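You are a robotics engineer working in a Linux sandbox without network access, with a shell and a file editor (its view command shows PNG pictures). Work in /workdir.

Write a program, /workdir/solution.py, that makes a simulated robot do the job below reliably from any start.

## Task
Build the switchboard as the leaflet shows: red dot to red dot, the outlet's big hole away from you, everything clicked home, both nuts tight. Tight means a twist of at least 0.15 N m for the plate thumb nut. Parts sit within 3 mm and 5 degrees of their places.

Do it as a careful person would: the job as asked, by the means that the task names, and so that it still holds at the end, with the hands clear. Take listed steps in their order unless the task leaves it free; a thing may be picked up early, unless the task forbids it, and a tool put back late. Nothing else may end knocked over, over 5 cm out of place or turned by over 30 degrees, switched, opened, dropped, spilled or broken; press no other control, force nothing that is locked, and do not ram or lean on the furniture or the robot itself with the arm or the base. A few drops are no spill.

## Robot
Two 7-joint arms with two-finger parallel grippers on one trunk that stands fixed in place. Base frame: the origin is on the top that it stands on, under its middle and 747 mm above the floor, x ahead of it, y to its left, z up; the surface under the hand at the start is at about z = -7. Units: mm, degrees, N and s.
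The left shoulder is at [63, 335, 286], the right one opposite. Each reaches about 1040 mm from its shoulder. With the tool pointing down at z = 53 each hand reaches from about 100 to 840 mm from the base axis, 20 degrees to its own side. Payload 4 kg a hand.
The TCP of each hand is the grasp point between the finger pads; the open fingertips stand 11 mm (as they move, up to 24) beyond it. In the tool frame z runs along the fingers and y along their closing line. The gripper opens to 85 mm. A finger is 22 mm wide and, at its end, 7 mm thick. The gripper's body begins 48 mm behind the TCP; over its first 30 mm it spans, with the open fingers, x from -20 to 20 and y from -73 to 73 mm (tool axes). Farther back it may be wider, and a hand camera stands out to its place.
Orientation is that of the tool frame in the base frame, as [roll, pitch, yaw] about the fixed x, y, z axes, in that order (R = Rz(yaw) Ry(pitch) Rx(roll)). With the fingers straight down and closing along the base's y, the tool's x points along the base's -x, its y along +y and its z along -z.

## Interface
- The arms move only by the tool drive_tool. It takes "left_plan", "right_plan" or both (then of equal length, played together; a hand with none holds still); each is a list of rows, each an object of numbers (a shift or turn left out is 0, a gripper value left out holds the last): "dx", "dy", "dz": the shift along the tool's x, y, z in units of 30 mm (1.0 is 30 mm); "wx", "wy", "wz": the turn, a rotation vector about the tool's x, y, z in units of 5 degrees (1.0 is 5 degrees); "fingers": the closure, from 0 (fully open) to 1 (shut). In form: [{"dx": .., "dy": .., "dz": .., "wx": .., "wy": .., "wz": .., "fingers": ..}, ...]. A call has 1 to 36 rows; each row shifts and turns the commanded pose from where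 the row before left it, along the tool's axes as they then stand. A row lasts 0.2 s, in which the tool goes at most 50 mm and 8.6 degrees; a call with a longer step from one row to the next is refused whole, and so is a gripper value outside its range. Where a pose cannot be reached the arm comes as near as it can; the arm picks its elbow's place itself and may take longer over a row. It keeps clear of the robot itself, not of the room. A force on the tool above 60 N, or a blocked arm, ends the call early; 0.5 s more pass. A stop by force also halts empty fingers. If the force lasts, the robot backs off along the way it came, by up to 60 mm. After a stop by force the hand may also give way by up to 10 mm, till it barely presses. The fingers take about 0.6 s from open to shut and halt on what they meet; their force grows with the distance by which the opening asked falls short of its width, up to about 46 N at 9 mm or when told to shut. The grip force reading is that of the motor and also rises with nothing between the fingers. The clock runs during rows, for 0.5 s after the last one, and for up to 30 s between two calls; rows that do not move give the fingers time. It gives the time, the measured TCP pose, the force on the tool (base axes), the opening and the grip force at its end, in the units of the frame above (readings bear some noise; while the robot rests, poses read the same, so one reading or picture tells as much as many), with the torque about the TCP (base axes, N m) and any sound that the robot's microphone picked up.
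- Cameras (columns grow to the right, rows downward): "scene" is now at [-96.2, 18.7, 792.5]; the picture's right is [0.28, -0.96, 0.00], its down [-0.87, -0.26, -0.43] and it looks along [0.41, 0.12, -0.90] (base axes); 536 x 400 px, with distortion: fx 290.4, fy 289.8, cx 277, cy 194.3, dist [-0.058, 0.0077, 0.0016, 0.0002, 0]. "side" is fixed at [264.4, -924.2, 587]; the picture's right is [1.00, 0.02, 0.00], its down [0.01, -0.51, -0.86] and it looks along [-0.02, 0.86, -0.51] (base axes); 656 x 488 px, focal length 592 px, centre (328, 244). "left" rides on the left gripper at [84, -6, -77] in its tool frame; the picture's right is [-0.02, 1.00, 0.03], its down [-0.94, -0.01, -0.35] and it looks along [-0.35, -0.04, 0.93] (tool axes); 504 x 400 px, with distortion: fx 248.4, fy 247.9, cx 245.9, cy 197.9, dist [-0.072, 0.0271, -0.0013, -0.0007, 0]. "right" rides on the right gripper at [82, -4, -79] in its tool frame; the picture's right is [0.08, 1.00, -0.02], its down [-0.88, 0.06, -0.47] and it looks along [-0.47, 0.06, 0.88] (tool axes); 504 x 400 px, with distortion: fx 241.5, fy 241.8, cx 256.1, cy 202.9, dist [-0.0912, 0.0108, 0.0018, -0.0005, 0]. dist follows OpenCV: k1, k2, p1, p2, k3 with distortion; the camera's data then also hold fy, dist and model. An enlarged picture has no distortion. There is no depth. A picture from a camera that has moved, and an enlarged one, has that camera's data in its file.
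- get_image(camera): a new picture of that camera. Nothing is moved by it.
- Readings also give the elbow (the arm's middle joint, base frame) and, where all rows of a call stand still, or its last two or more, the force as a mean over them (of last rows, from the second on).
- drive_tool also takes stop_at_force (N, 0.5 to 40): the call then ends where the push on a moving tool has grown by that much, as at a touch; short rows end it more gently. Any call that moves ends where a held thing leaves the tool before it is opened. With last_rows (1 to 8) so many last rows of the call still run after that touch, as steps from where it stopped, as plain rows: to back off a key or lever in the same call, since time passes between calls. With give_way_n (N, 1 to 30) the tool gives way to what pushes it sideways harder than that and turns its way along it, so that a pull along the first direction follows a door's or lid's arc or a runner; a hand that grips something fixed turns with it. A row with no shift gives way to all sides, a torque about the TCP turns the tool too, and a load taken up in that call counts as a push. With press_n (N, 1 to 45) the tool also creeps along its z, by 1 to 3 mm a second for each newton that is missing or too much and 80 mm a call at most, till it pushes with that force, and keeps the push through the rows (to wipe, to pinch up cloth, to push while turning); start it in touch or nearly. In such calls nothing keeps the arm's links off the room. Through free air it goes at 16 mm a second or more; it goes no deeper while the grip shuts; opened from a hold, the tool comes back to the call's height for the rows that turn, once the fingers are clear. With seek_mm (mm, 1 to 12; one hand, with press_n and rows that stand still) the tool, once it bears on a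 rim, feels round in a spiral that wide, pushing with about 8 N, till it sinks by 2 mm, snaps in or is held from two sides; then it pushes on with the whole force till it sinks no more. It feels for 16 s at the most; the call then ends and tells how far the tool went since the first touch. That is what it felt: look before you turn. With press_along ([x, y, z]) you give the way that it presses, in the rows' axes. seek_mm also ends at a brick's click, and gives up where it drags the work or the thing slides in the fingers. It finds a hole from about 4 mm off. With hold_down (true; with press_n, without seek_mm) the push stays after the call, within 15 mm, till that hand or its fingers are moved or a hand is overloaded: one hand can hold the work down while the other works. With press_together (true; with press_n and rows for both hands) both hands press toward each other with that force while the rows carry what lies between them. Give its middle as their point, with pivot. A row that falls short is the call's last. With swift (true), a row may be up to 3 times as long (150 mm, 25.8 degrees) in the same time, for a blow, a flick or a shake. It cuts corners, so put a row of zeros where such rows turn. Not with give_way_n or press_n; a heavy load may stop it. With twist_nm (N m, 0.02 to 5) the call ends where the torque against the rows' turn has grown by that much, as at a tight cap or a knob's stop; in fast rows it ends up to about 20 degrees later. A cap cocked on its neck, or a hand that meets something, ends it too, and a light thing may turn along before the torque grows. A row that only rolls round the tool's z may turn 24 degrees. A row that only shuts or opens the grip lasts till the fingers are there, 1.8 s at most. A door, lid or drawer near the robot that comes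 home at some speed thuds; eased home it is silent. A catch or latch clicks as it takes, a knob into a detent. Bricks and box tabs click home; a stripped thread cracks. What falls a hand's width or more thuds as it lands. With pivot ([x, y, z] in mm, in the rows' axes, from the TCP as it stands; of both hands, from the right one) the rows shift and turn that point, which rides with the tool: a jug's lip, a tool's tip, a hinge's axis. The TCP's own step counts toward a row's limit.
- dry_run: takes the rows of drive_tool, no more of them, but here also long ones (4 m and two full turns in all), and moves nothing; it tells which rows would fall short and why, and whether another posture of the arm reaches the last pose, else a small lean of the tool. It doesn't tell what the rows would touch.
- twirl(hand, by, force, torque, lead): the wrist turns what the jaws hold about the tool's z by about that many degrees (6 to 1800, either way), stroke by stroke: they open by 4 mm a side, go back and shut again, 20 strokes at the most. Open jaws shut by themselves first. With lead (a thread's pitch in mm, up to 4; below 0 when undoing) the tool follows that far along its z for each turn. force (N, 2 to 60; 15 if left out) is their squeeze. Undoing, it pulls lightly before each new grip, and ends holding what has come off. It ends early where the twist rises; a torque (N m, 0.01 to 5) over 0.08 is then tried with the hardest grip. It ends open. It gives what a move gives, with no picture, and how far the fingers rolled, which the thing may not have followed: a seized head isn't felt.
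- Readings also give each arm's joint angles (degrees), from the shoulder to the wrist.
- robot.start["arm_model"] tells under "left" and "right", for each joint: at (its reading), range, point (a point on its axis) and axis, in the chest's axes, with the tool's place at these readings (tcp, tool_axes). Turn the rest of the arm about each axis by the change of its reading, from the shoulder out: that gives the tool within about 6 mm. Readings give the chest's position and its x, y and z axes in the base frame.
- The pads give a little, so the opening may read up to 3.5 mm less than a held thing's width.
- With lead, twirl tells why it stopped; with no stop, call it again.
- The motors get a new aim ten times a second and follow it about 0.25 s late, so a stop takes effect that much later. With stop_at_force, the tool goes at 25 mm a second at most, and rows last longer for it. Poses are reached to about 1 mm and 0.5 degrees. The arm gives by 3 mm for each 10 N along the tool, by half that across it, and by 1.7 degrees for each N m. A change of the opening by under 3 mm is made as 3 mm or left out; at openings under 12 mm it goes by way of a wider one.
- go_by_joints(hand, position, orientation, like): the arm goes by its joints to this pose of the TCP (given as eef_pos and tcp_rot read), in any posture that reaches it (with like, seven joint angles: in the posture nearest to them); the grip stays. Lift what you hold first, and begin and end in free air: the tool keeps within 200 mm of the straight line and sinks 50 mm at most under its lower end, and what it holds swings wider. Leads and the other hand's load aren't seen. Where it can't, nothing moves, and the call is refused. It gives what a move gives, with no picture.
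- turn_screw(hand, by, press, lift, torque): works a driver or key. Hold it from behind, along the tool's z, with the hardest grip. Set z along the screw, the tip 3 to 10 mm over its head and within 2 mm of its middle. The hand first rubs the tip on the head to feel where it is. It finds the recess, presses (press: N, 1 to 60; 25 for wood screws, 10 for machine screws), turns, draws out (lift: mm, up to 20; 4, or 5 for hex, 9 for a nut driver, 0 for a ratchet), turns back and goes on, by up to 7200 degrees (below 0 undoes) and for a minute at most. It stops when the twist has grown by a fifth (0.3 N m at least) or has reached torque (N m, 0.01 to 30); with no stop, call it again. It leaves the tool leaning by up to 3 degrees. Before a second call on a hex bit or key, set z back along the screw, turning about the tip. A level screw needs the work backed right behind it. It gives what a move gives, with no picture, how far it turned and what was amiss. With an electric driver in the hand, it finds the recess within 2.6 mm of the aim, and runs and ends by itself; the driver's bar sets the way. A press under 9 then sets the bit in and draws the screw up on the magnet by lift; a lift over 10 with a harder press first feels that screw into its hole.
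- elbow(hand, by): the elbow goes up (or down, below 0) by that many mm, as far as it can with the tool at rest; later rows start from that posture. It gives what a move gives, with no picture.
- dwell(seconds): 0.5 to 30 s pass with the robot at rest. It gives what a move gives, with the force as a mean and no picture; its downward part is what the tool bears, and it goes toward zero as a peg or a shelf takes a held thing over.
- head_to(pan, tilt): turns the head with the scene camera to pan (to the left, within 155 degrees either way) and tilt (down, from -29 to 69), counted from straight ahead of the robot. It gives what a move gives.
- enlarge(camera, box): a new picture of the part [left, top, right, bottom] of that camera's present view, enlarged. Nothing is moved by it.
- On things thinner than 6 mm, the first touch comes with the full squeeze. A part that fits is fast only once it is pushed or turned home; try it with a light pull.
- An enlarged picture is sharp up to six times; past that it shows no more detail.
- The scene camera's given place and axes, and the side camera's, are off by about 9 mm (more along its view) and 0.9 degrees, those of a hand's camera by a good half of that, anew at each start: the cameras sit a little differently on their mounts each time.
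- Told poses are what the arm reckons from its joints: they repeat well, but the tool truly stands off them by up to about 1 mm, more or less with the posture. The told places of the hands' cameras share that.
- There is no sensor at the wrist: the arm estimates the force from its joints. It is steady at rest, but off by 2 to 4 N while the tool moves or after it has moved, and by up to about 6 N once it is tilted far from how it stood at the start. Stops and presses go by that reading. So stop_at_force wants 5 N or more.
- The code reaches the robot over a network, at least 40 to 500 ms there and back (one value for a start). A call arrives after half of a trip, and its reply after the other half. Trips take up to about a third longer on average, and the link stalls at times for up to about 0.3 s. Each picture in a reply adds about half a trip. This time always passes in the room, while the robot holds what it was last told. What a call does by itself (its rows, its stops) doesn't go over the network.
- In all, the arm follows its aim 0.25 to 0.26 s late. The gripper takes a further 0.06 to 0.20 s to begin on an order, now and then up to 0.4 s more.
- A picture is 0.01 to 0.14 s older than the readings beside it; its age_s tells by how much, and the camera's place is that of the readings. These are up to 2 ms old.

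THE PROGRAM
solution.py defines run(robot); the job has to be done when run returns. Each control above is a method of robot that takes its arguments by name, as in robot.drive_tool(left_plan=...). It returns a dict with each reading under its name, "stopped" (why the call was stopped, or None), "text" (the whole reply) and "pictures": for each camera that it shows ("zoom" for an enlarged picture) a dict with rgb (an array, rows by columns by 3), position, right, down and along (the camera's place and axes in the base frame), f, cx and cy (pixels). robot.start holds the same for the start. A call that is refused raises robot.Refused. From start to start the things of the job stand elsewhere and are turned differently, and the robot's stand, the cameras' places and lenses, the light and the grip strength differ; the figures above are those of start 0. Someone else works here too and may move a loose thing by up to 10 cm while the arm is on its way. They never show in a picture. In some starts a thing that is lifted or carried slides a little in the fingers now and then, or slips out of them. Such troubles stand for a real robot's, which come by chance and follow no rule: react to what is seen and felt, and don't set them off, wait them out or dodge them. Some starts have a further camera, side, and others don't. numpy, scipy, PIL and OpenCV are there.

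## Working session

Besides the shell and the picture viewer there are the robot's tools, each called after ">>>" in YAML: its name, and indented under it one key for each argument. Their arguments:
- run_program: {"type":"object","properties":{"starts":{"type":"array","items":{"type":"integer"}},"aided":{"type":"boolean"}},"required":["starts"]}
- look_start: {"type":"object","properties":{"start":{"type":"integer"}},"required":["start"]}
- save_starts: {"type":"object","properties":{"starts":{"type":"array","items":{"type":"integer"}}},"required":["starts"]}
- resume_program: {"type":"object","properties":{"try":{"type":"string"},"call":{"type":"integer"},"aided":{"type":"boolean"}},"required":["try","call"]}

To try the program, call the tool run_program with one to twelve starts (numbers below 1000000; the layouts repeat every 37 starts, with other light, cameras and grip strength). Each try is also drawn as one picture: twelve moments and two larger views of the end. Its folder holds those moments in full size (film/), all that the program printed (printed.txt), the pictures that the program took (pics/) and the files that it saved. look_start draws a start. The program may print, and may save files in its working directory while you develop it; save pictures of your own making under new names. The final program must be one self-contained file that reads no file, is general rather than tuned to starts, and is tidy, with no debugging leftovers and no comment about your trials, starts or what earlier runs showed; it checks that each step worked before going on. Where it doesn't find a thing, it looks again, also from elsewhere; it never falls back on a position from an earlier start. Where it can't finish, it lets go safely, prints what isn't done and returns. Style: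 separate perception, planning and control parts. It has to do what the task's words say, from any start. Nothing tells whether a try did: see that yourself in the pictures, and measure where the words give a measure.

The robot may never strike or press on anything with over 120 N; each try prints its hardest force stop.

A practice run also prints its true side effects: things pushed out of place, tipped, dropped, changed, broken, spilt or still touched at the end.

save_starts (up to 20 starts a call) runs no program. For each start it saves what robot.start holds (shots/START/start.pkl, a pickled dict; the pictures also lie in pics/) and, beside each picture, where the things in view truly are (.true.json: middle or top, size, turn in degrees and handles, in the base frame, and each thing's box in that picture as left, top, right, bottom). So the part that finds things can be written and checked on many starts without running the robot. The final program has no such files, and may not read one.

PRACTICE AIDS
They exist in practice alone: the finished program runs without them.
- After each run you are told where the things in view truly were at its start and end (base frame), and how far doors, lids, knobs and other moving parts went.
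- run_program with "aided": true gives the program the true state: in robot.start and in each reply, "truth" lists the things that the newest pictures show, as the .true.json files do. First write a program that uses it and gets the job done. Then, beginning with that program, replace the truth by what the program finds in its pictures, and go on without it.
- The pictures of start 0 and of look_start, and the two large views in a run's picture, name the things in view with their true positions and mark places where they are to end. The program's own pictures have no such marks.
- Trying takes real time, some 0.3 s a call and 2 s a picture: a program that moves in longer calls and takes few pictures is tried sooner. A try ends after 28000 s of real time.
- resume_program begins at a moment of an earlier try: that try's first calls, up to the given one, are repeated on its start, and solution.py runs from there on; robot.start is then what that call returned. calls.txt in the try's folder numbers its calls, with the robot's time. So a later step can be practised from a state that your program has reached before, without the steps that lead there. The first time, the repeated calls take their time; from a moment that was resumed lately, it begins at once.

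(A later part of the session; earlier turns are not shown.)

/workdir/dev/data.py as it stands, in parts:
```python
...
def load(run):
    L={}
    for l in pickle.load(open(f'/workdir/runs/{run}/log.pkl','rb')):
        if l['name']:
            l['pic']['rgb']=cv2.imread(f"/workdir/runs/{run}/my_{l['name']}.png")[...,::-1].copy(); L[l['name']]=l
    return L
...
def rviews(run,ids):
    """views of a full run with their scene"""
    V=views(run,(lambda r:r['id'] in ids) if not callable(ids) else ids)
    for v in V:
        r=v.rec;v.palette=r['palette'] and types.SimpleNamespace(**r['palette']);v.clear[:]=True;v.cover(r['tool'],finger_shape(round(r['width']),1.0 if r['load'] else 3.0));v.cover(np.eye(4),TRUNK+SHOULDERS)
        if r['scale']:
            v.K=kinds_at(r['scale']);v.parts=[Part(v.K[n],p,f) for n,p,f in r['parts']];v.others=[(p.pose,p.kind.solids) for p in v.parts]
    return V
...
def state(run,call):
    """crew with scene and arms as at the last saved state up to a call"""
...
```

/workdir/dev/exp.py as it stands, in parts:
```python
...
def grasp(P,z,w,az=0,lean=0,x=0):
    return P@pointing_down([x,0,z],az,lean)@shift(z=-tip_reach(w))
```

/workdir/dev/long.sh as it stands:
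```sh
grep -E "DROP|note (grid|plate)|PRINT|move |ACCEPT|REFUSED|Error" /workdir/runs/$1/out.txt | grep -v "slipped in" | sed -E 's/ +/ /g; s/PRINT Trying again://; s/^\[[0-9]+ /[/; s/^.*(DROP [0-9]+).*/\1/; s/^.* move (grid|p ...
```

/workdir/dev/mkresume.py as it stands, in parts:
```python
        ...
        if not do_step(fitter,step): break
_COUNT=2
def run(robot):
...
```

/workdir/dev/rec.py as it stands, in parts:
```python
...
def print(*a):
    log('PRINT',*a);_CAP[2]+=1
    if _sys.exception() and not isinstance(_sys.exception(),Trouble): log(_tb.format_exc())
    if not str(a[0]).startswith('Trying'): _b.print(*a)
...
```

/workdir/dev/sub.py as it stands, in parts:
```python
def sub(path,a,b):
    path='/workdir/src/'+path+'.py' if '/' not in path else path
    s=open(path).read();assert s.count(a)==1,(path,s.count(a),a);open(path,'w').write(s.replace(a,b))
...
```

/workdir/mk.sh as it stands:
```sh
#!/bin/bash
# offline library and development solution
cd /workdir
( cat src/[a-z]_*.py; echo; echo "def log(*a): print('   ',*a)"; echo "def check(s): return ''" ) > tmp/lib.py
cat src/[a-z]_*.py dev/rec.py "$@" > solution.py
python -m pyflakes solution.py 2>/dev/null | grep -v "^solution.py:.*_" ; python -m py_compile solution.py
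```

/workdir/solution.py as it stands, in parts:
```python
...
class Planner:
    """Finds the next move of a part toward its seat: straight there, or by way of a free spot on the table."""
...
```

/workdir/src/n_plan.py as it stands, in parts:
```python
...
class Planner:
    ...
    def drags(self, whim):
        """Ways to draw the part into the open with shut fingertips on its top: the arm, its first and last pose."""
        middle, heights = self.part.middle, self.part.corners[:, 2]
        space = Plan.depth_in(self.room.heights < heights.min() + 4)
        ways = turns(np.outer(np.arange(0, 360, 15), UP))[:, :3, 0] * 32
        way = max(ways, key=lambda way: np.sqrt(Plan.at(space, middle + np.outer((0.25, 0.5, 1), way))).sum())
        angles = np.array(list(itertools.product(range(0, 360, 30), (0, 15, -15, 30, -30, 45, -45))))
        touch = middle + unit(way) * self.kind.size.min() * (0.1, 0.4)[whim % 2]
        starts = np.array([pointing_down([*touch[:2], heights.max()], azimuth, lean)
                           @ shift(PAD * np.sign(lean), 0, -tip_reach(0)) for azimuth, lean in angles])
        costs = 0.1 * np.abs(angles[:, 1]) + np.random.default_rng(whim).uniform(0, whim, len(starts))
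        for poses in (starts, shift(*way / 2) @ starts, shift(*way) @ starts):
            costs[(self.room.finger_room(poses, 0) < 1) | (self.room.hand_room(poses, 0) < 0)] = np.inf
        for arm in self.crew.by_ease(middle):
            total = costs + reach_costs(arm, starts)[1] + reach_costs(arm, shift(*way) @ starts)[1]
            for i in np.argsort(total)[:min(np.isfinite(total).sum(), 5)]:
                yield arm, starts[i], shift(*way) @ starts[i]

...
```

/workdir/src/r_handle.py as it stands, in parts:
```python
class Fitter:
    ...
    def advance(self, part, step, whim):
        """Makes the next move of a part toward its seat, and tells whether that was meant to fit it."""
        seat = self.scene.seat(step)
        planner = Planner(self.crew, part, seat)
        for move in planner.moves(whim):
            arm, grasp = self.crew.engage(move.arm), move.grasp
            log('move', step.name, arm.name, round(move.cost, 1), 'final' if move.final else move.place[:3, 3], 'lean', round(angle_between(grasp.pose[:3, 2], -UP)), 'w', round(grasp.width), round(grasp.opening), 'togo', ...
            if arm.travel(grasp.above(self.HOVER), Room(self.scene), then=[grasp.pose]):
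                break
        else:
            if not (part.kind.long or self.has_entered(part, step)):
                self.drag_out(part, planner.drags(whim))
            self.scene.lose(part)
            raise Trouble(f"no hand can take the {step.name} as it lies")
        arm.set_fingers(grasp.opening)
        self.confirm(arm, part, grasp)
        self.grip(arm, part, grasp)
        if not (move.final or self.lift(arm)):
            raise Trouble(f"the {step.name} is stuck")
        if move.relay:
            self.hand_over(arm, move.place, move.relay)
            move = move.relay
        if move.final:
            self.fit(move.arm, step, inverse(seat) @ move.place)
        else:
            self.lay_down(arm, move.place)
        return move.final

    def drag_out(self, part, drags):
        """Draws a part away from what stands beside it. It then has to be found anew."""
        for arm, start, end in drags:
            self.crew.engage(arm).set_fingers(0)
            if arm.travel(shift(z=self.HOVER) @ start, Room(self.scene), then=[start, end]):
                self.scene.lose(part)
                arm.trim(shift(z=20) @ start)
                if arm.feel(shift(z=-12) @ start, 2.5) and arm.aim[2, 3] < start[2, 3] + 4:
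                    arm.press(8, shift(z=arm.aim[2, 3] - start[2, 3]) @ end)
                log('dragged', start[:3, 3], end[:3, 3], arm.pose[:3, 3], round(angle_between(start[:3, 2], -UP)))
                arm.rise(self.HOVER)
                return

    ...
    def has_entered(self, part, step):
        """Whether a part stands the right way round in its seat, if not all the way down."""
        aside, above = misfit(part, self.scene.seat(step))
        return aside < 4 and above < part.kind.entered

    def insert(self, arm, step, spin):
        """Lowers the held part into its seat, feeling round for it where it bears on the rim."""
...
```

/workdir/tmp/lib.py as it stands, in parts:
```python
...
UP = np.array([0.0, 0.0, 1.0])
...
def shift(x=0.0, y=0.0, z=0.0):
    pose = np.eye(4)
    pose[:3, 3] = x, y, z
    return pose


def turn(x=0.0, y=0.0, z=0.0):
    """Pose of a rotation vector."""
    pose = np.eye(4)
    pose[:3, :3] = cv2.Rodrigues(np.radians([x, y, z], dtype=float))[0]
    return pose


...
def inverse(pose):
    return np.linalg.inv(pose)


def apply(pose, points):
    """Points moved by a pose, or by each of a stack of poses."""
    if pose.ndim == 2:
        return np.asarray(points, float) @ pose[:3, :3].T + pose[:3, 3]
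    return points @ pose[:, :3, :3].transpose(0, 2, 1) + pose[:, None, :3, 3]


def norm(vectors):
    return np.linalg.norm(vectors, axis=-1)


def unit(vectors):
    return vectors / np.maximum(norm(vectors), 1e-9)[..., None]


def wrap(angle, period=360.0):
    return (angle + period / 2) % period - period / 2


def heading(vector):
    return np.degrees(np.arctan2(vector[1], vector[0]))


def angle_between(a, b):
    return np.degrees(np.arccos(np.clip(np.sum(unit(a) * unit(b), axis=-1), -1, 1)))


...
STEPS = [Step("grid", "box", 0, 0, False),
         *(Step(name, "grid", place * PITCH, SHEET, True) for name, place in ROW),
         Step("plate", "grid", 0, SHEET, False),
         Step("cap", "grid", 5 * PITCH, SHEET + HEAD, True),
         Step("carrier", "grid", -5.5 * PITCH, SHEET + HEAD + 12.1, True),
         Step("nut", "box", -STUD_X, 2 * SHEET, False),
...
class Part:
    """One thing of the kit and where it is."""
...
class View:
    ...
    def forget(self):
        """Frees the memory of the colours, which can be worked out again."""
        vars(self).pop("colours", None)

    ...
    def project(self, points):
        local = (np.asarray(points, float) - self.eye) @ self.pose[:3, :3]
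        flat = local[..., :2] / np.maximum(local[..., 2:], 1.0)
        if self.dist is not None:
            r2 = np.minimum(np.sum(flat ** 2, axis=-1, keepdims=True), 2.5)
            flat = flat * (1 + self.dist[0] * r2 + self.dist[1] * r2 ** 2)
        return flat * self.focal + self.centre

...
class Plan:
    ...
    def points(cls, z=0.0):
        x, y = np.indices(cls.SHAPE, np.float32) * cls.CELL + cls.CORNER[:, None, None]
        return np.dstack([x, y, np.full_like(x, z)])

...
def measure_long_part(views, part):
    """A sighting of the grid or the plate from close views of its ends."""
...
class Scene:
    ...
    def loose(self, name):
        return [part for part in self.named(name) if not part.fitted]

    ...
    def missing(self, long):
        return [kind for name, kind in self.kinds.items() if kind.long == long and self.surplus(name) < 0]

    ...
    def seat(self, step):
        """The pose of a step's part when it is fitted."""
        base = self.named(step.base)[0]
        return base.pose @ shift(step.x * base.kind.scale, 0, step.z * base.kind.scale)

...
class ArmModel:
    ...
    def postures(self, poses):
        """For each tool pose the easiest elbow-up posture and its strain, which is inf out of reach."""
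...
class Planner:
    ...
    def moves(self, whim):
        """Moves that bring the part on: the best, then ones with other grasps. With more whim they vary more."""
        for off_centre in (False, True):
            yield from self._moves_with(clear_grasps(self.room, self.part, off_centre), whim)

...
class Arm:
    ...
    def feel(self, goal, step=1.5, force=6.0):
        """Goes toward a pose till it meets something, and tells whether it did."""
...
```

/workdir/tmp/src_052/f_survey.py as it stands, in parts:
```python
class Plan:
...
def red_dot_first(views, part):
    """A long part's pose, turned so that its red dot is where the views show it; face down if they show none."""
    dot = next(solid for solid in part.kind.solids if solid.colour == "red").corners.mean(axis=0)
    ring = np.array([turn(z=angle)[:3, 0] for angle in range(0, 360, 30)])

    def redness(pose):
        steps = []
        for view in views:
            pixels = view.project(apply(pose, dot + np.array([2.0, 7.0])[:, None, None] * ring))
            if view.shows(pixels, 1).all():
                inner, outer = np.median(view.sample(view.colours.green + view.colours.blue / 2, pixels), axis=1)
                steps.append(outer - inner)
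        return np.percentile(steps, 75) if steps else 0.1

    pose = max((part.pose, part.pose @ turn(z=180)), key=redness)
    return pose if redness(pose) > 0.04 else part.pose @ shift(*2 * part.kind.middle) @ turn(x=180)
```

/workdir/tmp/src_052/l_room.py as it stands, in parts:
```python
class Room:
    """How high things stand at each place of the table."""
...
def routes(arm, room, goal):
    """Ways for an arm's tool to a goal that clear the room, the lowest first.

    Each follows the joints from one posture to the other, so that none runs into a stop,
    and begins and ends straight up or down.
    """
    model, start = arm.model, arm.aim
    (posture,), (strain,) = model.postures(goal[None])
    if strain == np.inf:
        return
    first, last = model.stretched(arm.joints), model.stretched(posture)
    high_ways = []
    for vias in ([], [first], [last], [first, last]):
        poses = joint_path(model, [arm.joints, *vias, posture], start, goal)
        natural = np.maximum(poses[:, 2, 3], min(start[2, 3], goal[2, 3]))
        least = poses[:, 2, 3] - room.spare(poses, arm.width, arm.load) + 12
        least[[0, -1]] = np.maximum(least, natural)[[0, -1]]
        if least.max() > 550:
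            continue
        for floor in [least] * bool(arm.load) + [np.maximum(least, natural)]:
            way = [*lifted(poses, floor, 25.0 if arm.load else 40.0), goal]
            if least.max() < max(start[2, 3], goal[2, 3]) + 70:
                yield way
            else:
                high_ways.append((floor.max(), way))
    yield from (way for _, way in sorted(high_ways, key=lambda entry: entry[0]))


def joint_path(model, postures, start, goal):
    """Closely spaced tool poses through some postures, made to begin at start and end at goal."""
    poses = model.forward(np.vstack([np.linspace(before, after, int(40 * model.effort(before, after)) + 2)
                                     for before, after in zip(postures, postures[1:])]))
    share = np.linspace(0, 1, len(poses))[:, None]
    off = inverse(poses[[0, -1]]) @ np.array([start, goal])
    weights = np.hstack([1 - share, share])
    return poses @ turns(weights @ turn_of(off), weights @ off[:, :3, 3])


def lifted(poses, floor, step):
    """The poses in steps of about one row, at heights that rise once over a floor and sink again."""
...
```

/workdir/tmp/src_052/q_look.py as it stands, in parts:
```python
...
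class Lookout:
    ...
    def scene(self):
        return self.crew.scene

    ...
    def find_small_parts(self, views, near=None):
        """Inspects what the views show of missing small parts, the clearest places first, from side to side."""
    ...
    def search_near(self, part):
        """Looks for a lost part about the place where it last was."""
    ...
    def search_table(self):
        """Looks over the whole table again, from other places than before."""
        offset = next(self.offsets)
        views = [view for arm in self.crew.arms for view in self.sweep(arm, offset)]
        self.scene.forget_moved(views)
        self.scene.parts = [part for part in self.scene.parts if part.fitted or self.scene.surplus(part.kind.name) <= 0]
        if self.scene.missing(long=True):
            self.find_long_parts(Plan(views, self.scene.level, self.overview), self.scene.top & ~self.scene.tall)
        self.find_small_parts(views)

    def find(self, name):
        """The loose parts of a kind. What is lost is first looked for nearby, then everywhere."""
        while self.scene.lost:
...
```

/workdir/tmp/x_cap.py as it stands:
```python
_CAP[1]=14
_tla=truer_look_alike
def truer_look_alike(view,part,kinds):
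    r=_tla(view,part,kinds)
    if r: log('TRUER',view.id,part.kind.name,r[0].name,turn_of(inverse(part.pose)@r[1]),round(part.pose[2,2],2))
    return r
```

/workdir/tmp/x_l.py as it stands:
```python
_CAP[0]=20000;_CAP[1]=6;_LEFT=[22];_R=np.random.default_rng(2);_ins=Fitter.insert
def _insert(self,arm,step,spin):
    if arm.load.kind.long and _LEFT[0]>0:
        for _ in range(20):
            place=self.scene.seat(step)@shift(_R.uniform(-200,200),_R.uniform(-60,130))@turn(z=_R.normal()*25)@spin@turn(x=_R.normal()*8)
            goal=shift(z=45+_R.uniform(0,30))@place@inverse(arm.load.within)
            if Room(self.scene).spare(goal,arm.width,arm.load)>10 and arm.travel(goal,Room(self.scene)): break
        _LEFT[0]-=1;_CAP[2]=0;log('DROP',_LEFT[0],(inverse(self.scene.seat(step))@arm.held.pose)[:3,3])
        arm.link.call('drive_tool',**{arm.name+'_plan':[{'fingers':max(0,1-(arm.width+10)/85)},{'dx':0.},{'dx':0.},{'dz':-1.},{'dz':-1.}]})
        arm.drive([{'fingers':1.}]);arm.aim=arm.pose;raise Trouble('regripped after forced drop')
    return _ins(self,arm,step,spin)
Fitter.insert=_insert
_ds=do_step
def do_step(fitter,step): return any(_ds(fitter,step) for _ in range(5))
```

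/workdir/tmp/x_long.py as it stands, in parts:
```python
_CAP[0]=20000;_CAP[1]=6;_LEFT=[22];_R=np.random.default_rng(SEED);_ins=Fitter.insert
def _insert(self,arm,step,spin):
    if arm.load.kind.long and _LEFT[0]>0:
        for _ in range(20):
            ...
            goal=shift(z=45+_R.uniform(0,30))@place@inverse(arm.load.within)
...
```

View /workdir/tmp/m.png

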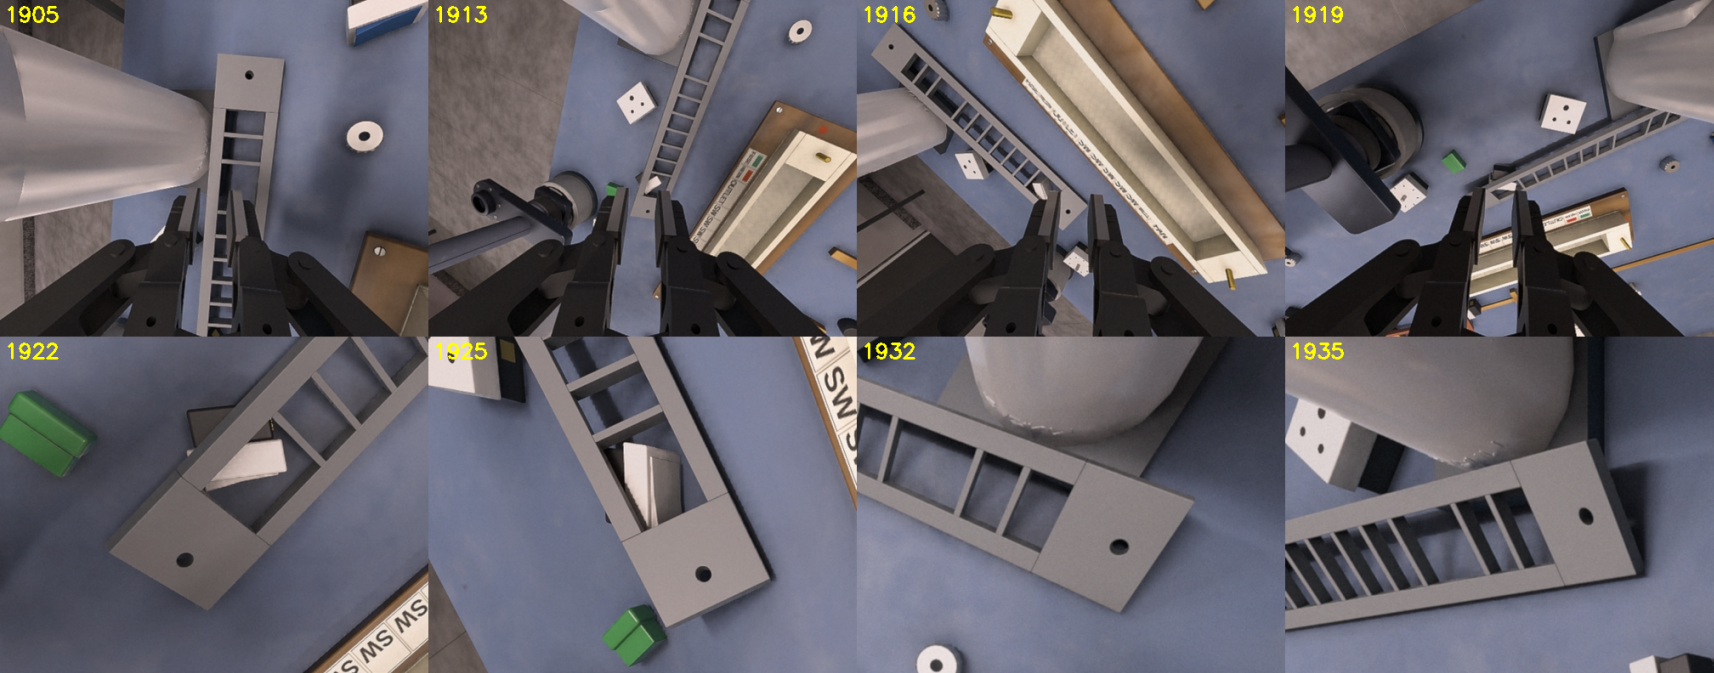

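```bash
cd /workdir && python - <<'E'
import sys;sys.path.insert(0,'dev')
from sub import sub
sub('src/f_survey.py','''where the views show it; face down if they show none."""''','''where the views show it, or else where they can't."""''')
sub('src/f_survey.py','''        steps = []
        for view in views:
            pixels = view.project(apply(pose, dot''','''        facing, steps = [view for view in views if angle_between(view.eye - apply(pose, dot), pose[:3, 2]) < 76], []
        for view in facing:
            pixels = view.project(apply(pose, dot''')
sub('src/f_survey.py','''        return np.percentile(steps, 75) if steps else 0.1

    pose = max((part.pose, part.pose @ turn(z=180)), key=redness)
    return pose if redness(pose) > 0.04 else part.pose @ shift(*2 * part.kind.middle) @ turn(x=180)
''','''        return np.percentile(steps, 75) if steps else 0.1 if facing else 0.04

    faces = part.pose, part.pose @ shift(*2 * part.kind.middle) @ turn(x=180)
    return max((face @ turn(z=angle) for face in faces for angle in (0, 180)), key=redness)
''')
sub('src/n_plan.py','''        """Ways to draw the part into the open with shut fingertips on its top: the arm, its first and last pose."""
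        middle, heights = self.part.middle, self.part.corners[:, 2]
''','''        """Ways to draw the part, or a long one's end, into the open with shut fingertips: arm, first and last pose."""
        end = self.kind.solids[whim & 2]
        corners = apply(self.part.pose, end.corners) if self.kind.long else self.part.corners
        middle, heights = (corners.min(axis=0) + corners.max(axis=0)) / 2, corners[:, 2]
''')
sub('src/r_handle.py','''            if not (part.kind.long or self.has_entered(part, step)):''','''            if not self.has_entered(part, step):''')
sub('src/r_handle.py','''arm.feel(shift(z=-12) @ start, 2.5)''','''arm.feel(shift(z=-25 if part.kind.long else -12) @ start, 2.5)''')
E
./mk.sh tmp/x_cap.py; cd dev; cat > t80.py <<'E'
from data import *
import glob
for d in sorted(sum((glob.glob(f'/workdir/runs/{a}') for a in sys.argv[1:]),[])):
    run=d.split('/')[-1];V=rviews(run,lambda r:'look_at_ends' in r['tag'] and 'find_box' not in r['tag']);out=[]
    for i in range(0,len(V)-3,4):
        W=V[i:i+4];T=[t for v in W for t in (lambda T:(T['things'] if isinstance(T,dict) else T) or [])(v.rec['truth']) if t['name']=='module grid']
        ends=np.array([W[0].rec['args'][0],W[3].rec['args'][0]])
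        if not T or norm((ends.mean(0)-T[0]['centre'])[:2])>30: continue
        T=T[0];k=W[0].K['grid'];res=''
        P=shift(*T['centre'])@turn(z=heading(ends[1]-ends[0]))@turn(y=-np.degrees(np.arcsin(unit(ends[1]-ends[0])[2])))
        for v in W: v.others=[(p.pose,p.kind.solids) for p in v.parts if p.kind.name!='grid']
        for flip in (0,180):
            s=measure_long_part(W,Part(k,P@turn(x=flip)@shift(*-k.middle)));tl=angle_between(s.pose[:3,2],UP)
            ok=abs(tl-T['tilt'])<8 and (tl>90 or abs(wrap(heading(s.pose[:3,0])-T['yaw']))<10)
            res+='+' if ok else f"-({W[0].id} {tl:.0f}/{T['tilt']} {s.support:.2f})"
        out.append(res+('D' if T['tilt']>90 else ''))
        for v in W: v.forget()
    print(run[1:3]+run[9:],*out,end='; ',flush=True)
E
export OMP_NUM_THREADS=1; (python t80.py '055*' '052*' '049*' > ../tmp/a.txt &  python t80.py '048*' '044*' > ../tmp/b.txt; wait); cat ../tmp/a.txt ../tmp/b.txt
```

```text
49112 ++ ++ -(769 176/0 0.64)-(769 176/0 0.92); 49114 ++ ++ -(790 178/0 0.30)-(790 178/0 0.96); 5221 ++ ++; 5223 ++ ++ -(904 165/0 0.98)-(904 166/0 0.99); 5521 ++ ++ ++ ++ ++ ++ ++ ++D ++ ++ ++ ++ ++ ++ ++ ++D ++D ++D ++D ++D ++D ++D; 4483 ++ ++ -(841 179/0 0.86)-(841 176/0 0.89); 4484 ++ ++ -(782 172/0 0.97)-(782 170/0 1.00); 4485 ++ ++ -(758 175/0 1.00)-(758 176/0 1.00); 4486 ++ ++ -(780 174/0 0.72)-(780 175/0 0.91); 4487 ++ ++ -(727 169/0 0.92)-(727 176/0 0.91); 4488 ++ ++ -(783 179/0 0.05)-(783 178/0 0.93); 4489 ++ ++ -(848 178/0 0.68)-(848 171/0 0.77); 4490 ++ ++ -(750 179/0 0.95)-(750 179/0 0.88); 48111 ++ ++ ++ -(1240 174/0 0.74)-(1240 177/0 0.77) -(1269 170/0 0.90)-(1269 180/0 1.00); 4876 ++ ++ ++ -(1033 167/0 0.30)-(1033 175/0 0.92); 4881 ++ ++ -(1230 170/0 0.72)-(1230 8/0 0.38) -(1257 178/0 0.00)-(1257 174/0 0.57); 4891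 ++ ++ ++ ++ -(1029 171/0 0.50)-(1029 171/0 0.84) -(1129 179/0 0.95)-(1129 180/0 0.96); 4892 ++ ++ ++ -(904 173/0 0.10)-(904 178/0 0.98); 4893 ++ ++ -(1112 179/0 0.82)-(1112 177/0 0.71); 
```

```bash
cd /workdir && sed 's/SEED/3/; s/_LEFT=\[22\]/_LEFT=[8]/; s/_CAP\[1\]=6/_CAP[1]=8/' tmp/x_long.py > tmp/x_l.py; python dev/mkresume.py 055_start21 1842 tmp/x_l.py && sed -i 's/^_COUNT=2/_COUNT=1/' solution.py
```

```text
Traceback (most recent call last):
  File "/workdir/dev/mkresume.py", line 4, in <module>
    S=pickle.load(open(d+f's{call:04d}.pkl','rb'));S['start']=pickle.load(open(d+'start.pkl','rb'));S['maps']=dict(np.load(d+'maps.npz'));import os;S['wall']=np.load(d+'wall.npy') if os.path.exists(d+'wall.npy') else np.array([[1,0,0,850],[0,1,0,0],[0,0,1,0],[0,0,0,1.]])
                  ~~~~^^^^^^^^^^^^^^^^^^^^^^^^^^^
FileNotFoundError: [Errno 2] No such file or directory: '/workdir/runs/055_start21/s1842.pkl'
```

>>> resume_program:
  try: "055_start21"
  call: 1842
  aided: true

```text
start 21: the program ran to its end; ended at 4520 s after 385 calls; force stops 0; side effects: none; picture: runs/056_start21/film.png
truly, at the start (base frame, mm): module grid middle [430.0, 251.0, 1.0], turned -107.0 degrees; face plate middle [423.0, -280.0, 4.0], turned -97.0 degrees; fuse module middle [271.0, -237.0, 1.0], turned -141.0 degrees; indicator module middle [362.0, 533.0, 1.0], turned -6.0 degrees; outlet module middle [75.0, 220.0, 5.0], turned 54.0 degrees; switch module middle [390.0, -41.0, 1.0], turned 41.0 degrees; switch module middle [168.0, 120.0, 1.0], turned 177.0 degrees; switch module middle [324.0, -143.0, 1.0], turned -167.0 degrees; switch module middle [515.0, 256.0, 1.0], turned 13.0 degrees; switch module middle [250.0, -419.0, 1.0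], turned 125.0 degrees; bell push module middle [213.0, 434.0, 1.0], turned 105.0 degrees; fan regulator module middle [91.0, -16.0, 10.0], turned -77.0 degrees; fuse carrier middle [81.0, 64.0, -3.0], turned -80.0 degrees; regulator cap middle [497.0, 56.0, -2.0], turned 77.0 degrees; plate thumb nut middle [125.0, -285.0, -2.0], turned -27.0 degrees; plate thumb nut middle [220.0, 352.0, -2.0], turned 40.0 degrees
truly, at the end (base frame, mm): module grid middle [215.0, -29.0, 32.0], turned -23.0 degrees; face plate middle [423.0, -280.0, 4.0], turned -97.0 degrees; fuse module middle [271.0, -237.0, 1.0], turned -141.0 degrees; indicator module middle [362.0, 533.0, 1.0], turned -6.0 degrees; outlet module middle [75.0, 220.0, 5.0], turned 54.0 degrees; switch module middle [390.0, -41.0, 1.0], turned 41.0 degrees; switch module middle [113.0, 97.0, 1.0], turned -166.0 degrees; switch module middle [353.0, -131.0, 1.0], turned -147.0 degrees; switch module middle [515.0, 256.0, 1.0], turned 13.0 degrees; switch module middle [250.0, -419.0, 1.0], turned 125.0 degrees; bell push module middle [213.0, 434.0, 1.0], turned 105.0 degrees; fan regulator module middle [79.0, -39.0, 10.0], turned -79.0 degrees; fuse carrier middle [80.0, 64.0, -3.0], turned -78.0 degrees; regulator cap middle [497.0, 56.0, -2.0], turned 77.0 degrees; plate thumb nut middle [125.0, -285.0, -2.0], turned -27.0 degrees; plate thumb nut middle [220.0, 352.0, -2.0], turned 40.0 degrees
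DEV CAP
```

```bash
cd /workdir; sed -i 's/DROP|note/DROP|dragged|note/' dev/long.sh; dev/long.sh 056_start21
```

```text
[c213] note grid [616.9 7.5 -13.5] 177 m 0.30 s 0.31 T none|[c238] note grid [656.3 6.1 -72.5] 174 m 0.18 s 0.08 T none|[c255] note plate [ 422.8 -279.8 3.7] 0 m 0.51 s 0.88 T [-0.2 0.2 -0.3] tilt 0|[c386] PRINT DEV CAP|
```

```bash
cd /workdir && python - <<'E'
import sys;sys.path.insert(0,'dev')
from sub import sub
sub('src/q_look.py','''self.scene.top & ~self.scene.tall)
        self.find_small_parts(views)
''','''self.scene.top & ~self.scene.tall)
        for kind in self.scene.missing(long=True):
            self.search_near(Part(kind, self.scene.box.pose))
        self.find_small_parts(views)
''')
sub('src/q_look.py','"""Looks over the whole table again, from other places than before."""','"""Looks over the whole table again, from other places than before, and for long parts also on the box."""')
E
wc -l runs/055_start21/calls.txt; sed -n '1p;400,403p;1842p;2115p' runs/055_start21/calls.txt; sed -n '1p;1842,1843p' runs/056_start21/calls.txt; ls runs/055_start21/s*.pkl | tr '\n' ' ' | sed 's/runs.055_start21.//g'; grep -v " mv \|posture" runs/056_start21/out.txt | cut -c1-150 | head -30
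```

```text
2115 runs/055_start21/calls.txt
1 1.4 s head_to
400 801.7 s enlarge
401 803.0 s dwell
402 803.2 s get_image
403 803.5 s get_image
1842 3695.3 s enlarge
2115 4319.1 s enlarge
1 1.4 s head_to
1842 3693.5 s enlarge
1843 3695.1 s head_to
s0403.pkl s0475.pkl s0554.pkl s0631.pkl s0720.pkl s0796.pkl s0860.pkl s0925.pkl s1015.pkl s1122.pkl s1201.pkl s1266.pkl s1351.pkl s1446.pkl s1505.pkl s1567.pkl s1582.pkl s1699.pkl s1798.pkl s1885.pkl s1966.pkl s2034.pkl s2080.pkl s2115.pkl start.pkl [3699 c8] WALL -0.49999999999999245 818.1658080259849 [90, 90]
[3961 c143] calib (array([-0.6,  2.4,  0.8]), array([ 0.7,  0.6, -0. ]), array([ 1, -2,  1,  2,  0,  0,  0])) (array([-4.3,  2.2,  3.2]), array([0.1, 
[4038 c181] calib (array([-0.6,  2.5,  0.5]), array([0.7, 0.6, 0. ]), array([ 0, -1,  0,  1,  0,  0,  0])) (array([-4.4,  2.2,  3.2]), array([0.1, 0.1
[4075 c197] box [291.6  87.4  34. ] -91.24 0.9574 0.88
[4120 c213] note grid [616.9   7.5 -13.5] 177 m 0.30 s 0.31 T none
[4173 c238] note grid [656.3   6.1 -72.5] 174 m 0.18 s 0.08 T none
[4211 c255] note plate [ 422.8 -279.8    3.7] 0 m 0.51 s 0.88 T [-0.2  0.2 -0.3] tilt 0
[4211 c255] odd [113.   93.9 -10.2] 0.85
[4211 c255] odd [ 352.  -126.8  -10.2] 0.85
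[4211 c255] odd [ 74.9 219.9 -10.2] 0.84
[4211 c255] odd [ 78.3 -41.6 -10.2] 0.84
[4211 c255] odd [387.8 -43.2 -10.2] 0.84
[4211 c255] odd [516.8 253.7 -10.2] 0.84
[4211 c255] odd [ 269.7 -236.3  -10.2] 0.84
[4211 c255] odd [ 248.8 -417.7  -10.2] 0.84
[4211 c255] odd [365.  532.2 -10.2] 0.83
[4211 c255] odd [ 87.2  35.1 -10.2] 0.83
[4211 c255] odd [214.8 434.7 -10.2] 0.83
[4211 c255] odd [496.3  54.3 -10.2] 0.71
[4211 c255] odd [220.5 351.2 -10.2] 0.7
[4211 c255] odd [348.1 -74.8 -10.2] 0.68
[4211 c255] odd [120.1 -12.2 -10.2] 0.66
[4211 c255] odd [222.2 -58.9 -10.2] 0.65
[4211 c255] odd [173.    2.4 -10.2] 0.62
[4211 c255] odd [223.4  -8.6 -10.2] 0.57
[4211 c255] odd [169.5 -43.5 -10.2] 0.52
[4211 c255] odd [276.1 -80.2  34. ] 0.44
[4211 c255] odd [233.1  75.3   1.1] 0.35
[4211 c255] odd [132.8  29.3 -10.2] 0.34
[4211 c255] odd [ 231.3 -108.9    1.1] 0.33
```

```bash
cd /workdir && sed 's/SEED/3/; s/_LEFT=\[22\]/_LEFT=[9]/; s/_CAP\[1\]=6/_CAP[1]=8/; s/_R.uniform(-60,130)/_R.uniform(-150,70)/' tmp/x_long.py > tmp/x_l.py; cat >> tmp/x_l.py <<'E'
_mv=Planner.moves;_DONE=[9]
def _moves(self,whim):
    if _DONE[0]!=_LEFT[0]: _DONE[0]=_LEFT[0];return []
    return _mv(self,whim)
Planner.moves=_moves
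E
ls runs/052_start21/s1174.pkl && python dev/mkresume.py 052_start21 1174 tmp/x_l.py && sed -i 's/^_COUNT=2/_COUNT=1/' solution.py && grep -c _BLOB solution.py
```

```text
runs/052_start21/s1174.pkl
2
```

>>> resume_program:
  try: "052_start21"
  call: 1174
  aided: true

```text
start 21: the program ran to its end; ended at 3762 s after 793 calls; force stops 0; side effects: none; picture: runs/057_start21/film.png
truly, at the start (base frame, mm): module grid middle [430.0, 251.0, 1.0], turned -107.0 degrees; face plate middle [423.0, -280.0, 4.0], turned -97.0 degrees; fuse module middle [271.0, -237.0, 1.0], turned -141.0 degrees; indicator module middle [362.0, 533.0, 1.0], turned -6.0 degrees; outlet module middle [75.0, 220.0, 5.0], turned 54.0 degrees; switch module middle [390.0, -41.0, 1.0], turned 41.0 degrees; switch module middle [168.0, 120.0, 1.0], turned 177.0 degrees; switch module middle [324.0, -143.0, 1.0], turned -167.0 degrees; switch module middle [515.0, 256.0, 1.0], turned 13.0 degrees; switch module middle [250.0, -419.0, 1.0], turned 125.0 degrees; bell push module middle [213.0, 434.0, 1.0], turned 105.0 degrees; fan regulator module middle [91.0, -16.0, 10.0], turned -77.0 degrees; fuse carrier middle [81.0, 64.0, -3.0], turned -80.0 degrees; regulator cap middle [497.0, 56.0, -2.0], turned 77.0 degrees; plate thumb nut middle [125.0, -285.0, -2.0], turned -27.0 degrees; plate thumb nut middle [220.0, 352.0, -2.0], turned 40.0 degrees
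truly, at the end (base frame, mm): module grid middle [291.0, 88.0, 38.0], turned -91.0 degrees; face plate middle [292.0, 88.0, 46.0], turned -91.0 degrees; fuse module middle [294.0, 212.0, 44.0], turned -91.0 degrees; indicator module middle [294.0, 190.0, 43.0], turned -91.0 degrees; outlet module middle [293.0, 156.0, 41.0], turned -91.0 degrees; switch module middle [291.0, 53.0, 44.0], turned -91.0 degrees; switch module middle [292.0, 122.0, 44.0], turned -91.0 degrees; switch module middle [291.0, 76.0, 44.0], turned -91.0 degrees; switch module middle [292.0, 99.0, 44.0], turned -91.0 degrees; switch module middle [290.0, 31.0, 44.0], turned -91.0 degrees; bell push module middle [290.0, 8.0, 44.0], turned -91.0 degrees; fan regulator module middle [289.0, -26.0, 47.0], turned -91.0 degrees; fuse carrier middle [81.0, 64.0, -3.0], turned -80.0 degrees; regulator cap middle [497.0, 56.0, -2.0], turned 77.0 degrees; plate thumb nut middle [125.0, -285.0, -2.0], turned -27.0 degrees; plate thumb nut middle [220.0, 353.0, -2.0], turned 40.0 degrees
```

```bash
cd /workdir; dev/long.sh 057_start21
```

```text
 right 25.0 [420. 0. 370.] lean 36 w 8 28|[c1235] note plate [ 61.3 128.3 244.4] 92 m -0.71 s 0.11 T none|[c1294] note plate [164.7 310.2 -6.7] 0 m 0.47 s 0.91 T [-0.3 -0.8 -0.7] tilt 180| right 12.8 final lean 11 w 58 78|
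DROP 8|[c1340] note plate [189. 120.9 -6.4] 0 m 0.46 s 0.94 T [ 0. -0.1 -0.4] tilt 0|[c1347] dragged [186.9 -33.1 23.6] [156. -24.9 23.6] [155.9 -26.5 23.6] 15|[c1348]  no hand can take the plate as it lies.|[c1370] note plate [165. 127.2 -6.5] 0 m 0.47 s 0.95 T [-0. 0.2 -0.5] tilt 0| right 3.8 final lean 0 w 58 78|
DROP 7|[c1410] note plate [181.8 132.3 -0.5] 12 m 0.49 s 0.92 T [-0.2 0.3 -0.5] tilt 12|[c1421] dragged [173.6 291.7 33.6] [181.8 260.8 33.6] [179.7 260.9 23.3] 45|[c1422]  no hand can take the plate as it lies.|[c1444] note plate [185.2 101.7 -0.6] 9 m 0.50 s 0.97 T [ 0.2 -0.3 -0.6] tilt 9| right 10.7 final lean 9 w 58 78|
DROP 6|[c1488] note plate [193.4 -84.5 -6. ] 0 m 0.50 s 0.91 T [0.4 0.5 0. ] tilt 0|[c1496] dragged [ 194.9 -245. 23.2] [ 222.6 -229. 23.2] [ 220.7 -229.1 22.3] 45|[c1497]  no hand can take the plate as it lies.|[c1519] note plate [193.3 -70.9 -6.6] 0 m 0.48 s 0.92 T [ 0.3 0.1 -0.6] tilt 0| left 15.5 final lean 0 w 58 78|
DROP 5|[c1560] note plate [364.9 281.5 1. ] 12 m 0.42 s 0.90 T [-0.1 -0.5 0. ] tilt 168|[c1568] dragged [359.9 434.2 35.2] [327.9 434.2 35.2] [329. 434.4 25. ] 15|[c1569]  no hand can take the plate as it lies.|[c1593] note plate [354. 282.8 2.9] 7 m 0.39 s 0.91 T [ 0. -0.2 -0.1] tilt 173| left 14.2 final lean 7 w 58 78|
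DROP 4|[c1629] note plate [212.1 59.2 0.6] 14 m 0.37 s 0.95 T [ 0.1 0.2 -0.4] tilt 166|[c1638] dragged [207.8 -97.3 35.3] [175.8 -97.3 35.3] [177.9 -99.2 21.6] 0|[c1639]  no hand can take the plate as it lies.|[c1661] note plate [188.6 56.7 -6.3] 0 m 0.48 s 0.90 | left 20.8 final lean 21 w 58 65|
DROP 3|[c1697] note plate [168.5 137.3 -6.6] 0 m 0.49 s 0.90 |[c1705] dragged [185.4 283.2 22. ] [169.4 255.5 22. ] [168.6 257.2 22.2] 45|[c1706]  no hand can take the plate as it lies.|[c1728] note plate [151.8 111.5 -6.5] 0 m 0.49 s 0.94 T [-0.2 -0.5 -0.5] tilt 180| right 6.8 final lean 0 w 58 78|
DROP 2|[c1767] note plate [282. -44. 54.9] 15 m 0.45 s 0.98 T [ 0. 0. -0.1] tilt 165|[c1772] dragged [ 328.8 -189.4 84.7] [ 337.1 -220.3 84.7] [ 329.3 -189.3 60. ] 15|[c1773]  no hand can take the plate as it lies.|[c1795] note plate [281.7 -44.2 54.4] 15 m 0.48 s 0.94 T [-0.3 -0.2 -0.6] tilt 165| right 8.7 final lean 18 w 58 78|
DROP 1|[c1835] note plate [402.1 9.5 0.7] 9 m 0.50 s 0.93 T [ 0.1 0.5 -0.3] tilt 171|[c1842] dragged [380.5 165.9 37.2] [388.8 196.8 37.2] [389.1 196.7 29.5] 15|[c1843]  no hand can take the plate as it lies.|[c1865] note plate [398.7 37.3 -0.7] 12 m 0.50 s 0.94 T [-0.3 0.3 -0.7] tilt 168| left 19.2 final lean 16 w 58 65|
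DROP 0|[c1901] note plate [159.7 97.9 -6.4] 0 m 0.49 s 0.91 T [ 0.7 -0.1 -0.4] tilt 180|[c1908] dragged [144.4 -58.7 21.3] [136.1 -89.6 21.3] [137.5 -90.2 21.8] 0|[c1909]  no hand can take the plate as it lies.|[c1931] note plate [152.8 67.3 -6.4] 0 m 0.50 s 0.91 T [-0.2 0.3 -0.4] tilt 180| left 8.0 final lean 21 w 58 78|[c1967] ACCEPT plate|
```

```bash
cd /workdir && sed -n '5,34p' runs/057_start21/out.txt | sed -E 's/ +/ /g' | cut -c1-170; for r in 053 054; do grep -m1 taken runs/${r}_start21/out.txt; done; grep -c "left the tool" runs/05[2457]_start21/out.txt
```

```text
[2346 c1180] move plate right 25.0 [420. 0. 370.] lean 36 w 8 28 togo 1.0
[2354 c1182] mv right travel 35 [358.6 45.3 109.8] err [0.1 1.2 2.3] 0.27 [ 47 57 -43 78 56 93 -52]
[2358 c1185] confirm [ 0.1 -0. -0. ] [-0. -0. -0.] m 0.49 s 0.99 T [-0.4 0. 0.2] tilt 56
[2360 c1186] mv right trim 1 [371. 35.5 86.1] err [0.3 0.7 0.9] 0.34 [ 62 51 -8 81 36 74 -38]
[2361 c1187] mv right trim 1 [371. 35.4 86.1] err [0.3 0.6 0.9] 0.26 [ 62 51 -8 81 36 74 -39]
[2362 c1188] mv right trim 1 [371.2 33.9 84.9] err [ 0.5 -0.9 -0.3] 0.26 [ 62 51 -8 82 36 74 -39]
[2363 c1189] mv right trim 1 [370.1 35.1 84.9] err [-0.6 0.3 -0.3] 0.30 [ 62 51 -8 81 36 74 -39]
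[2367 c1191] grip -0.1 [ 0. 0.4 -0.1] [ 0.6 -2.3 0.9] 42.2
[2370 c1193] mv right rise 1 [382.8 25.4 87.2] err [-0.5 0.2 0.1] 0.30 [ 61 50 -8 82 37 73 -37]
[2375 c1195] mv right travel 22 [366.8 3.9 413.3] err [-0.1 0. 0.4] 0.35 [ 19 20 -51 69 25 92 113]
[2384 c1198] mv left travel 31 [454.6 189.7 370.9] err [ 0.3 -0.2 0.2] 0.15 [-53 57 -59 96 -41 77 29]
[2387 c1199] dot [ 0. -0. -0.]
[2389 c1200] mv left hand_over 1 [426.7 47.7 369.5] err [-0.3 0.2 -0.8] 0.18 [-21 39 -27 108 -71 82 51]
[2394 c1202] taken 0.2 [-0.3 0.3 0.7] [ 0.4 3.1 -0.8] [ 0.4 0.4 -0.8]
[2398 c1204] mv right hand_over 2 [ 357.9 -115.7 461.7] err [-0.1 0.4 -0.4] 0.33 [ -4 4 -50 75 10 93 135]
[2410 c1207] mv right travel 52 [ 61.9 -710.1 329.6] err [ 1.9 -0.1 -0.4] 0.24 [-63 10 31 92 -5 79 -83]
[2412 c1208] posture right [-86 9 4 91 0 79 -88] err [ 0.6 -0.4 -0.3]
[2415 c1210] mv left rise 1 [422.4 23.5 395.1] err [ 0.1 0.5 -0.1] 0.18 [-19 35 -28 108 -74 81 48]
[2421 c1212] .. the left upper arm leant on something, up to 33 N heard: thud, thud hardest press of base, trunk or arm so far: 31 N stopped in row 23 (left hand): the he
[2421 c1212] mv left travel 23 [200.2 253.7 340.5] err [ 0.4 0.4 228.5] 0.25 [ -2 -14 -28 111 0 91 56]
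[2421 c1212] PRINT Trying again: the plate slipped in the left hand.
[2422 c1213] .. hardest press of base, trunk or arm so far: 31 N
[2422 c1213] mv left rise 1 [200.4 253.7 340.6] err [ 0.2 -0. 0.1] 0.00 [ -2 -14 -28 111 0 91 56]
[2425 c1215] .. hardest press of base, trunk or arm so far: 31 N
[2425 c1215] mv left travel 9 [212. 320.4 251.6] err [-0.1 -0.3 0. ] 0.16 [-18 0 0 123 -10 79 86]
[2429 c1218] .. hardest press of base, trunk or arm so far: 31 N
[2429 c1218] mv left travel 14 [210.6 452.1 144.5] err [-0.7 -0.3 -0.2] 0.42 [-33 27 19 119 -11 69 52]
[2434 c1221] .. hardest press of base, trunk or arm so far: 31 N
[2434 c1221] mv left travel 16 [362.9 187.8 161.7] err [-0.5 -0.2 0.3] 0.17 [23 35 -8 94 7 79 38]
[2434 c1222] still carrier 0.77
[2392 c1200] taken 0.2 [0.2 0.7 0.1] [-0.8  0.9  0.2] [ 0.   0.9 -2. ]
[2390 c1199] taken 0.2 [ 0.5  0.  -0.1] [0.4 3.2 0.4] [-0.8  0.6 -0.4]
runs/052_start21/out.txt:4
runs/054_start21/out.txt:0
runs/055_start21/out.txt:1
runs/057_start21/out.txt:1
```

```bash
cd /workdir && grep -l "leant on" runs/0[3-5]*/out.txt | while read f; do echo $f $(grep -m1 "leant on" $f | cut -c1-110); done; python - <<'E'
import sys;sys.path.insert(0,'dev')
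from sub import sub
sub('src/l_room.py','''            way = [*lifted(poses, floor, 25.0 if arm.load else 40.0), goal]
''','''            way = [*lifted(poses, floor, 25.0 if arm.load else 40.0), goal]
            if arm.load and near_upper_arms(model, apply(way @ arm.load.within, arm.load.kind.skin)):
                continue
''')
sub('src/l_room.py','''def joint_path(''','''def near_upper_arms(model, points):
    """Whether any point is in the cones over the columns. The robot doesn't keep what it holds off its arms."""
    to_column = norm(np.abs(points[..., :2] - [model.shoulder[0], 0]) - [0, abs(model.shoulder[1])])
    return np.any(to_column < np.minimum(0.45 * points[..., 2], 170))


def joint_path(''')
E
./mk.sh tmp/x_cap.py; cd dev; cat > t81.py <<'E'
"""routes for the long parts' carries in recorded states"""
from data import *
import glob,lib
real=lib.near_upper_arms
for d in sorted(sum((glob.glob(f'/workdir/runs/{a}') for a in sys.argv[1:]),[])):
    run=d.split('/')[-1];out=[]
    for l in open(d+'/out.txt'):
        if 'ADVANCE grid' in l or 'ADVANCE plate' in l:
            call=int(l.split(' c')[1].split(']')[0]);name=l.split('ADVANCE ')[1].split()[0]
            try: c=state(run,call)
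            except Exception: continue
            sc=c.scene;p=sc.loose(name)[0];seat=sc.seat([s for s in STEPS if s.name==name][0])
            m=next(Planner(c,p,seat).moves(0),None)
            if not m: out.append('none');continue
            a=m.arm;a.aim=shift(z=10)@m.grasp.pose;a.joints=a.model.postures(a.aim[None])[0][0];a.load=m.grasp;a.width=m.grasp.width;sc.parts.remove(p)
            goal=shift(z=0 if m.relay else 45)@m.place@inverse(m.grasp.within);n=[]
            for f in (lambda *a:False,real):
                lib.near_upper_arms=f;W=list(routes(a,Room(sc),goal));n.append((len(W),round(np.array(W[0])[:,2,3].max()) if W else -1))
            out.append(f'{n[0][1]}' if n[0]==n[1] and n[0][0] else f'c{call}{n}')
    print(run[1:3]+'/'+run[9:],*out,end='; ',flush=True)
E
export OMP_NUM_THREADS=1; python t81.py '033*' '034*' '035*' '040*' '042*' '043*' '044*' '048*' '049*' '052*' '054*' '055*' '057*'
```

```text
runs/057_start21/out.txt [2421 c1212] .. the left upper arm leant on something, up to 33 N heard: thud, thud hardest press of base, t
33/14 158 116; 33/15 109 116; 33/16 102; 33/17 102 107; 33/18 109 109 116; 33/19 117 119; 34/37 107 113; 34/38 101 107; 34/39 105 115 112; 34/40 111 117; 34/41 137 119; 34/42 112 119; 34/53 102 111; 34/55 109 116; 35/43 107 370 370 370 370 370 370 370 370 370 370; 35/44 110 135 115; 35/45 108 114; 35/46 104 c363[(8, 392), (6, 392)] c364[(8, 392), (6, 392)] c365[(8, 392), (6, 392)] c366[(8, 392), (6, 392)] c367[(8, 392), (6, 392)] c368[(8, 392), (6, 392)] c369[(8, 392), (6, 392)] c370[(8, 392), (6, 392)] c371[(8, 392), (6, 392)] c372[(8, 392), (6, 392)]; 35/47 100; 35/48 104; 40/49 109 109 118 118; 40/50 111 370 117 117; 40/51 158 116 67 67 67 67 67 67 67 67 67 67; 40/52 110 109 110 109 110 109 109 109 108 115 316 316 316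 316 316 316 316 316 316 316; 40/54 103 103 104 108; 40/56 115 110 118 119 119; 42/74 107 270 228 105; 42/75 101 107 109 111 110 107 108 107 61 61 107 108 109; 42/76 105 370 105; 42/77 111 111 111 117 117 117 119 117; 42/78 140 109 119 117 117; 42/79 112 112 119; 43/74 107 107 105 113; 43/76 105; 43/79 111 111 119; 43/80 106 114 114; 43/81 113 117; 43/82 106 113 84 115; 44/83 104 109; 44/84 100 109; 44/85 104 111; 44/86 109 118; 44/87 110 117; 44/88 158 116; 44/89 108 115; 44/90 102 110; 48/111 107 107 113 242 171 113 116 113; 48/76 105 105 116; 48/81 109 115 115 254 227 116 117; 48/91 103 103 101 107 107 62 107; 48/92 109 109 116 70 116 116; 48/93 114 119 118 117; 49/112 102 110; 49/114 111 117; 52/21 101 109 413 413 413 413 413 413 413 413 413 413 413 413 413 413; 52/23 108 115; 54/21 413 109 109 107 108 109 109 108 109 107 108 108 109 108 149 108 109 110 108 62 109 c2152[(8, 369), (0, -1)] 110 113 107; 55/21 101 101 102 102 101 104 104 104 370 101 104 104 103 101 101 63 118 370 c1798[(8, 370), (0, -1)] c1885[(8, 392), (0, -1)] none none none none; 57/21 413 c1294[(8, 365), (0, -1)] 113 107 108 108 107 107 108 109 111 113 107 107 110 110 109 110 107 109; 
```

```bash
cd /workdir && python - <<'E'
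import sys;sys.path.insert(0,'dev')
from sub import sub
sub('src/l_room.py','''    (posture,), (strain,) = model.postures(goal[None])
    if strain == np.inf:
        return
''','''    (posture, unturned), strains = model.postures(np.array([goal, shift(*goal[:3, 3] - start[:3, 3]) @ start]))
    if strains[0] == np.inf:
        return
''')
sub('src/l_room.py','''    for vias in ([], [first], [last], [first, last]):''','''    for vias in [[], [first], [last], [first, last]] + [[unturned]] * bool(arm.load and strains[1] < np.inf):''')
E
./mk.sh tmp/x_cap.py; cd dev; export OMP_NUM_THREADS=1; python t81.py '054*' '055*' '057*' | grep -o "c[0-9]*\[[^]]*\]" | tr '\n' ' '
```

```text
c2152[(10, 369), (0, -1)] c1798[(10, 370), (0, -1)] c1885[(8, 392), (0, -1)] c1294[(10, 365), (0, -1)] 
```

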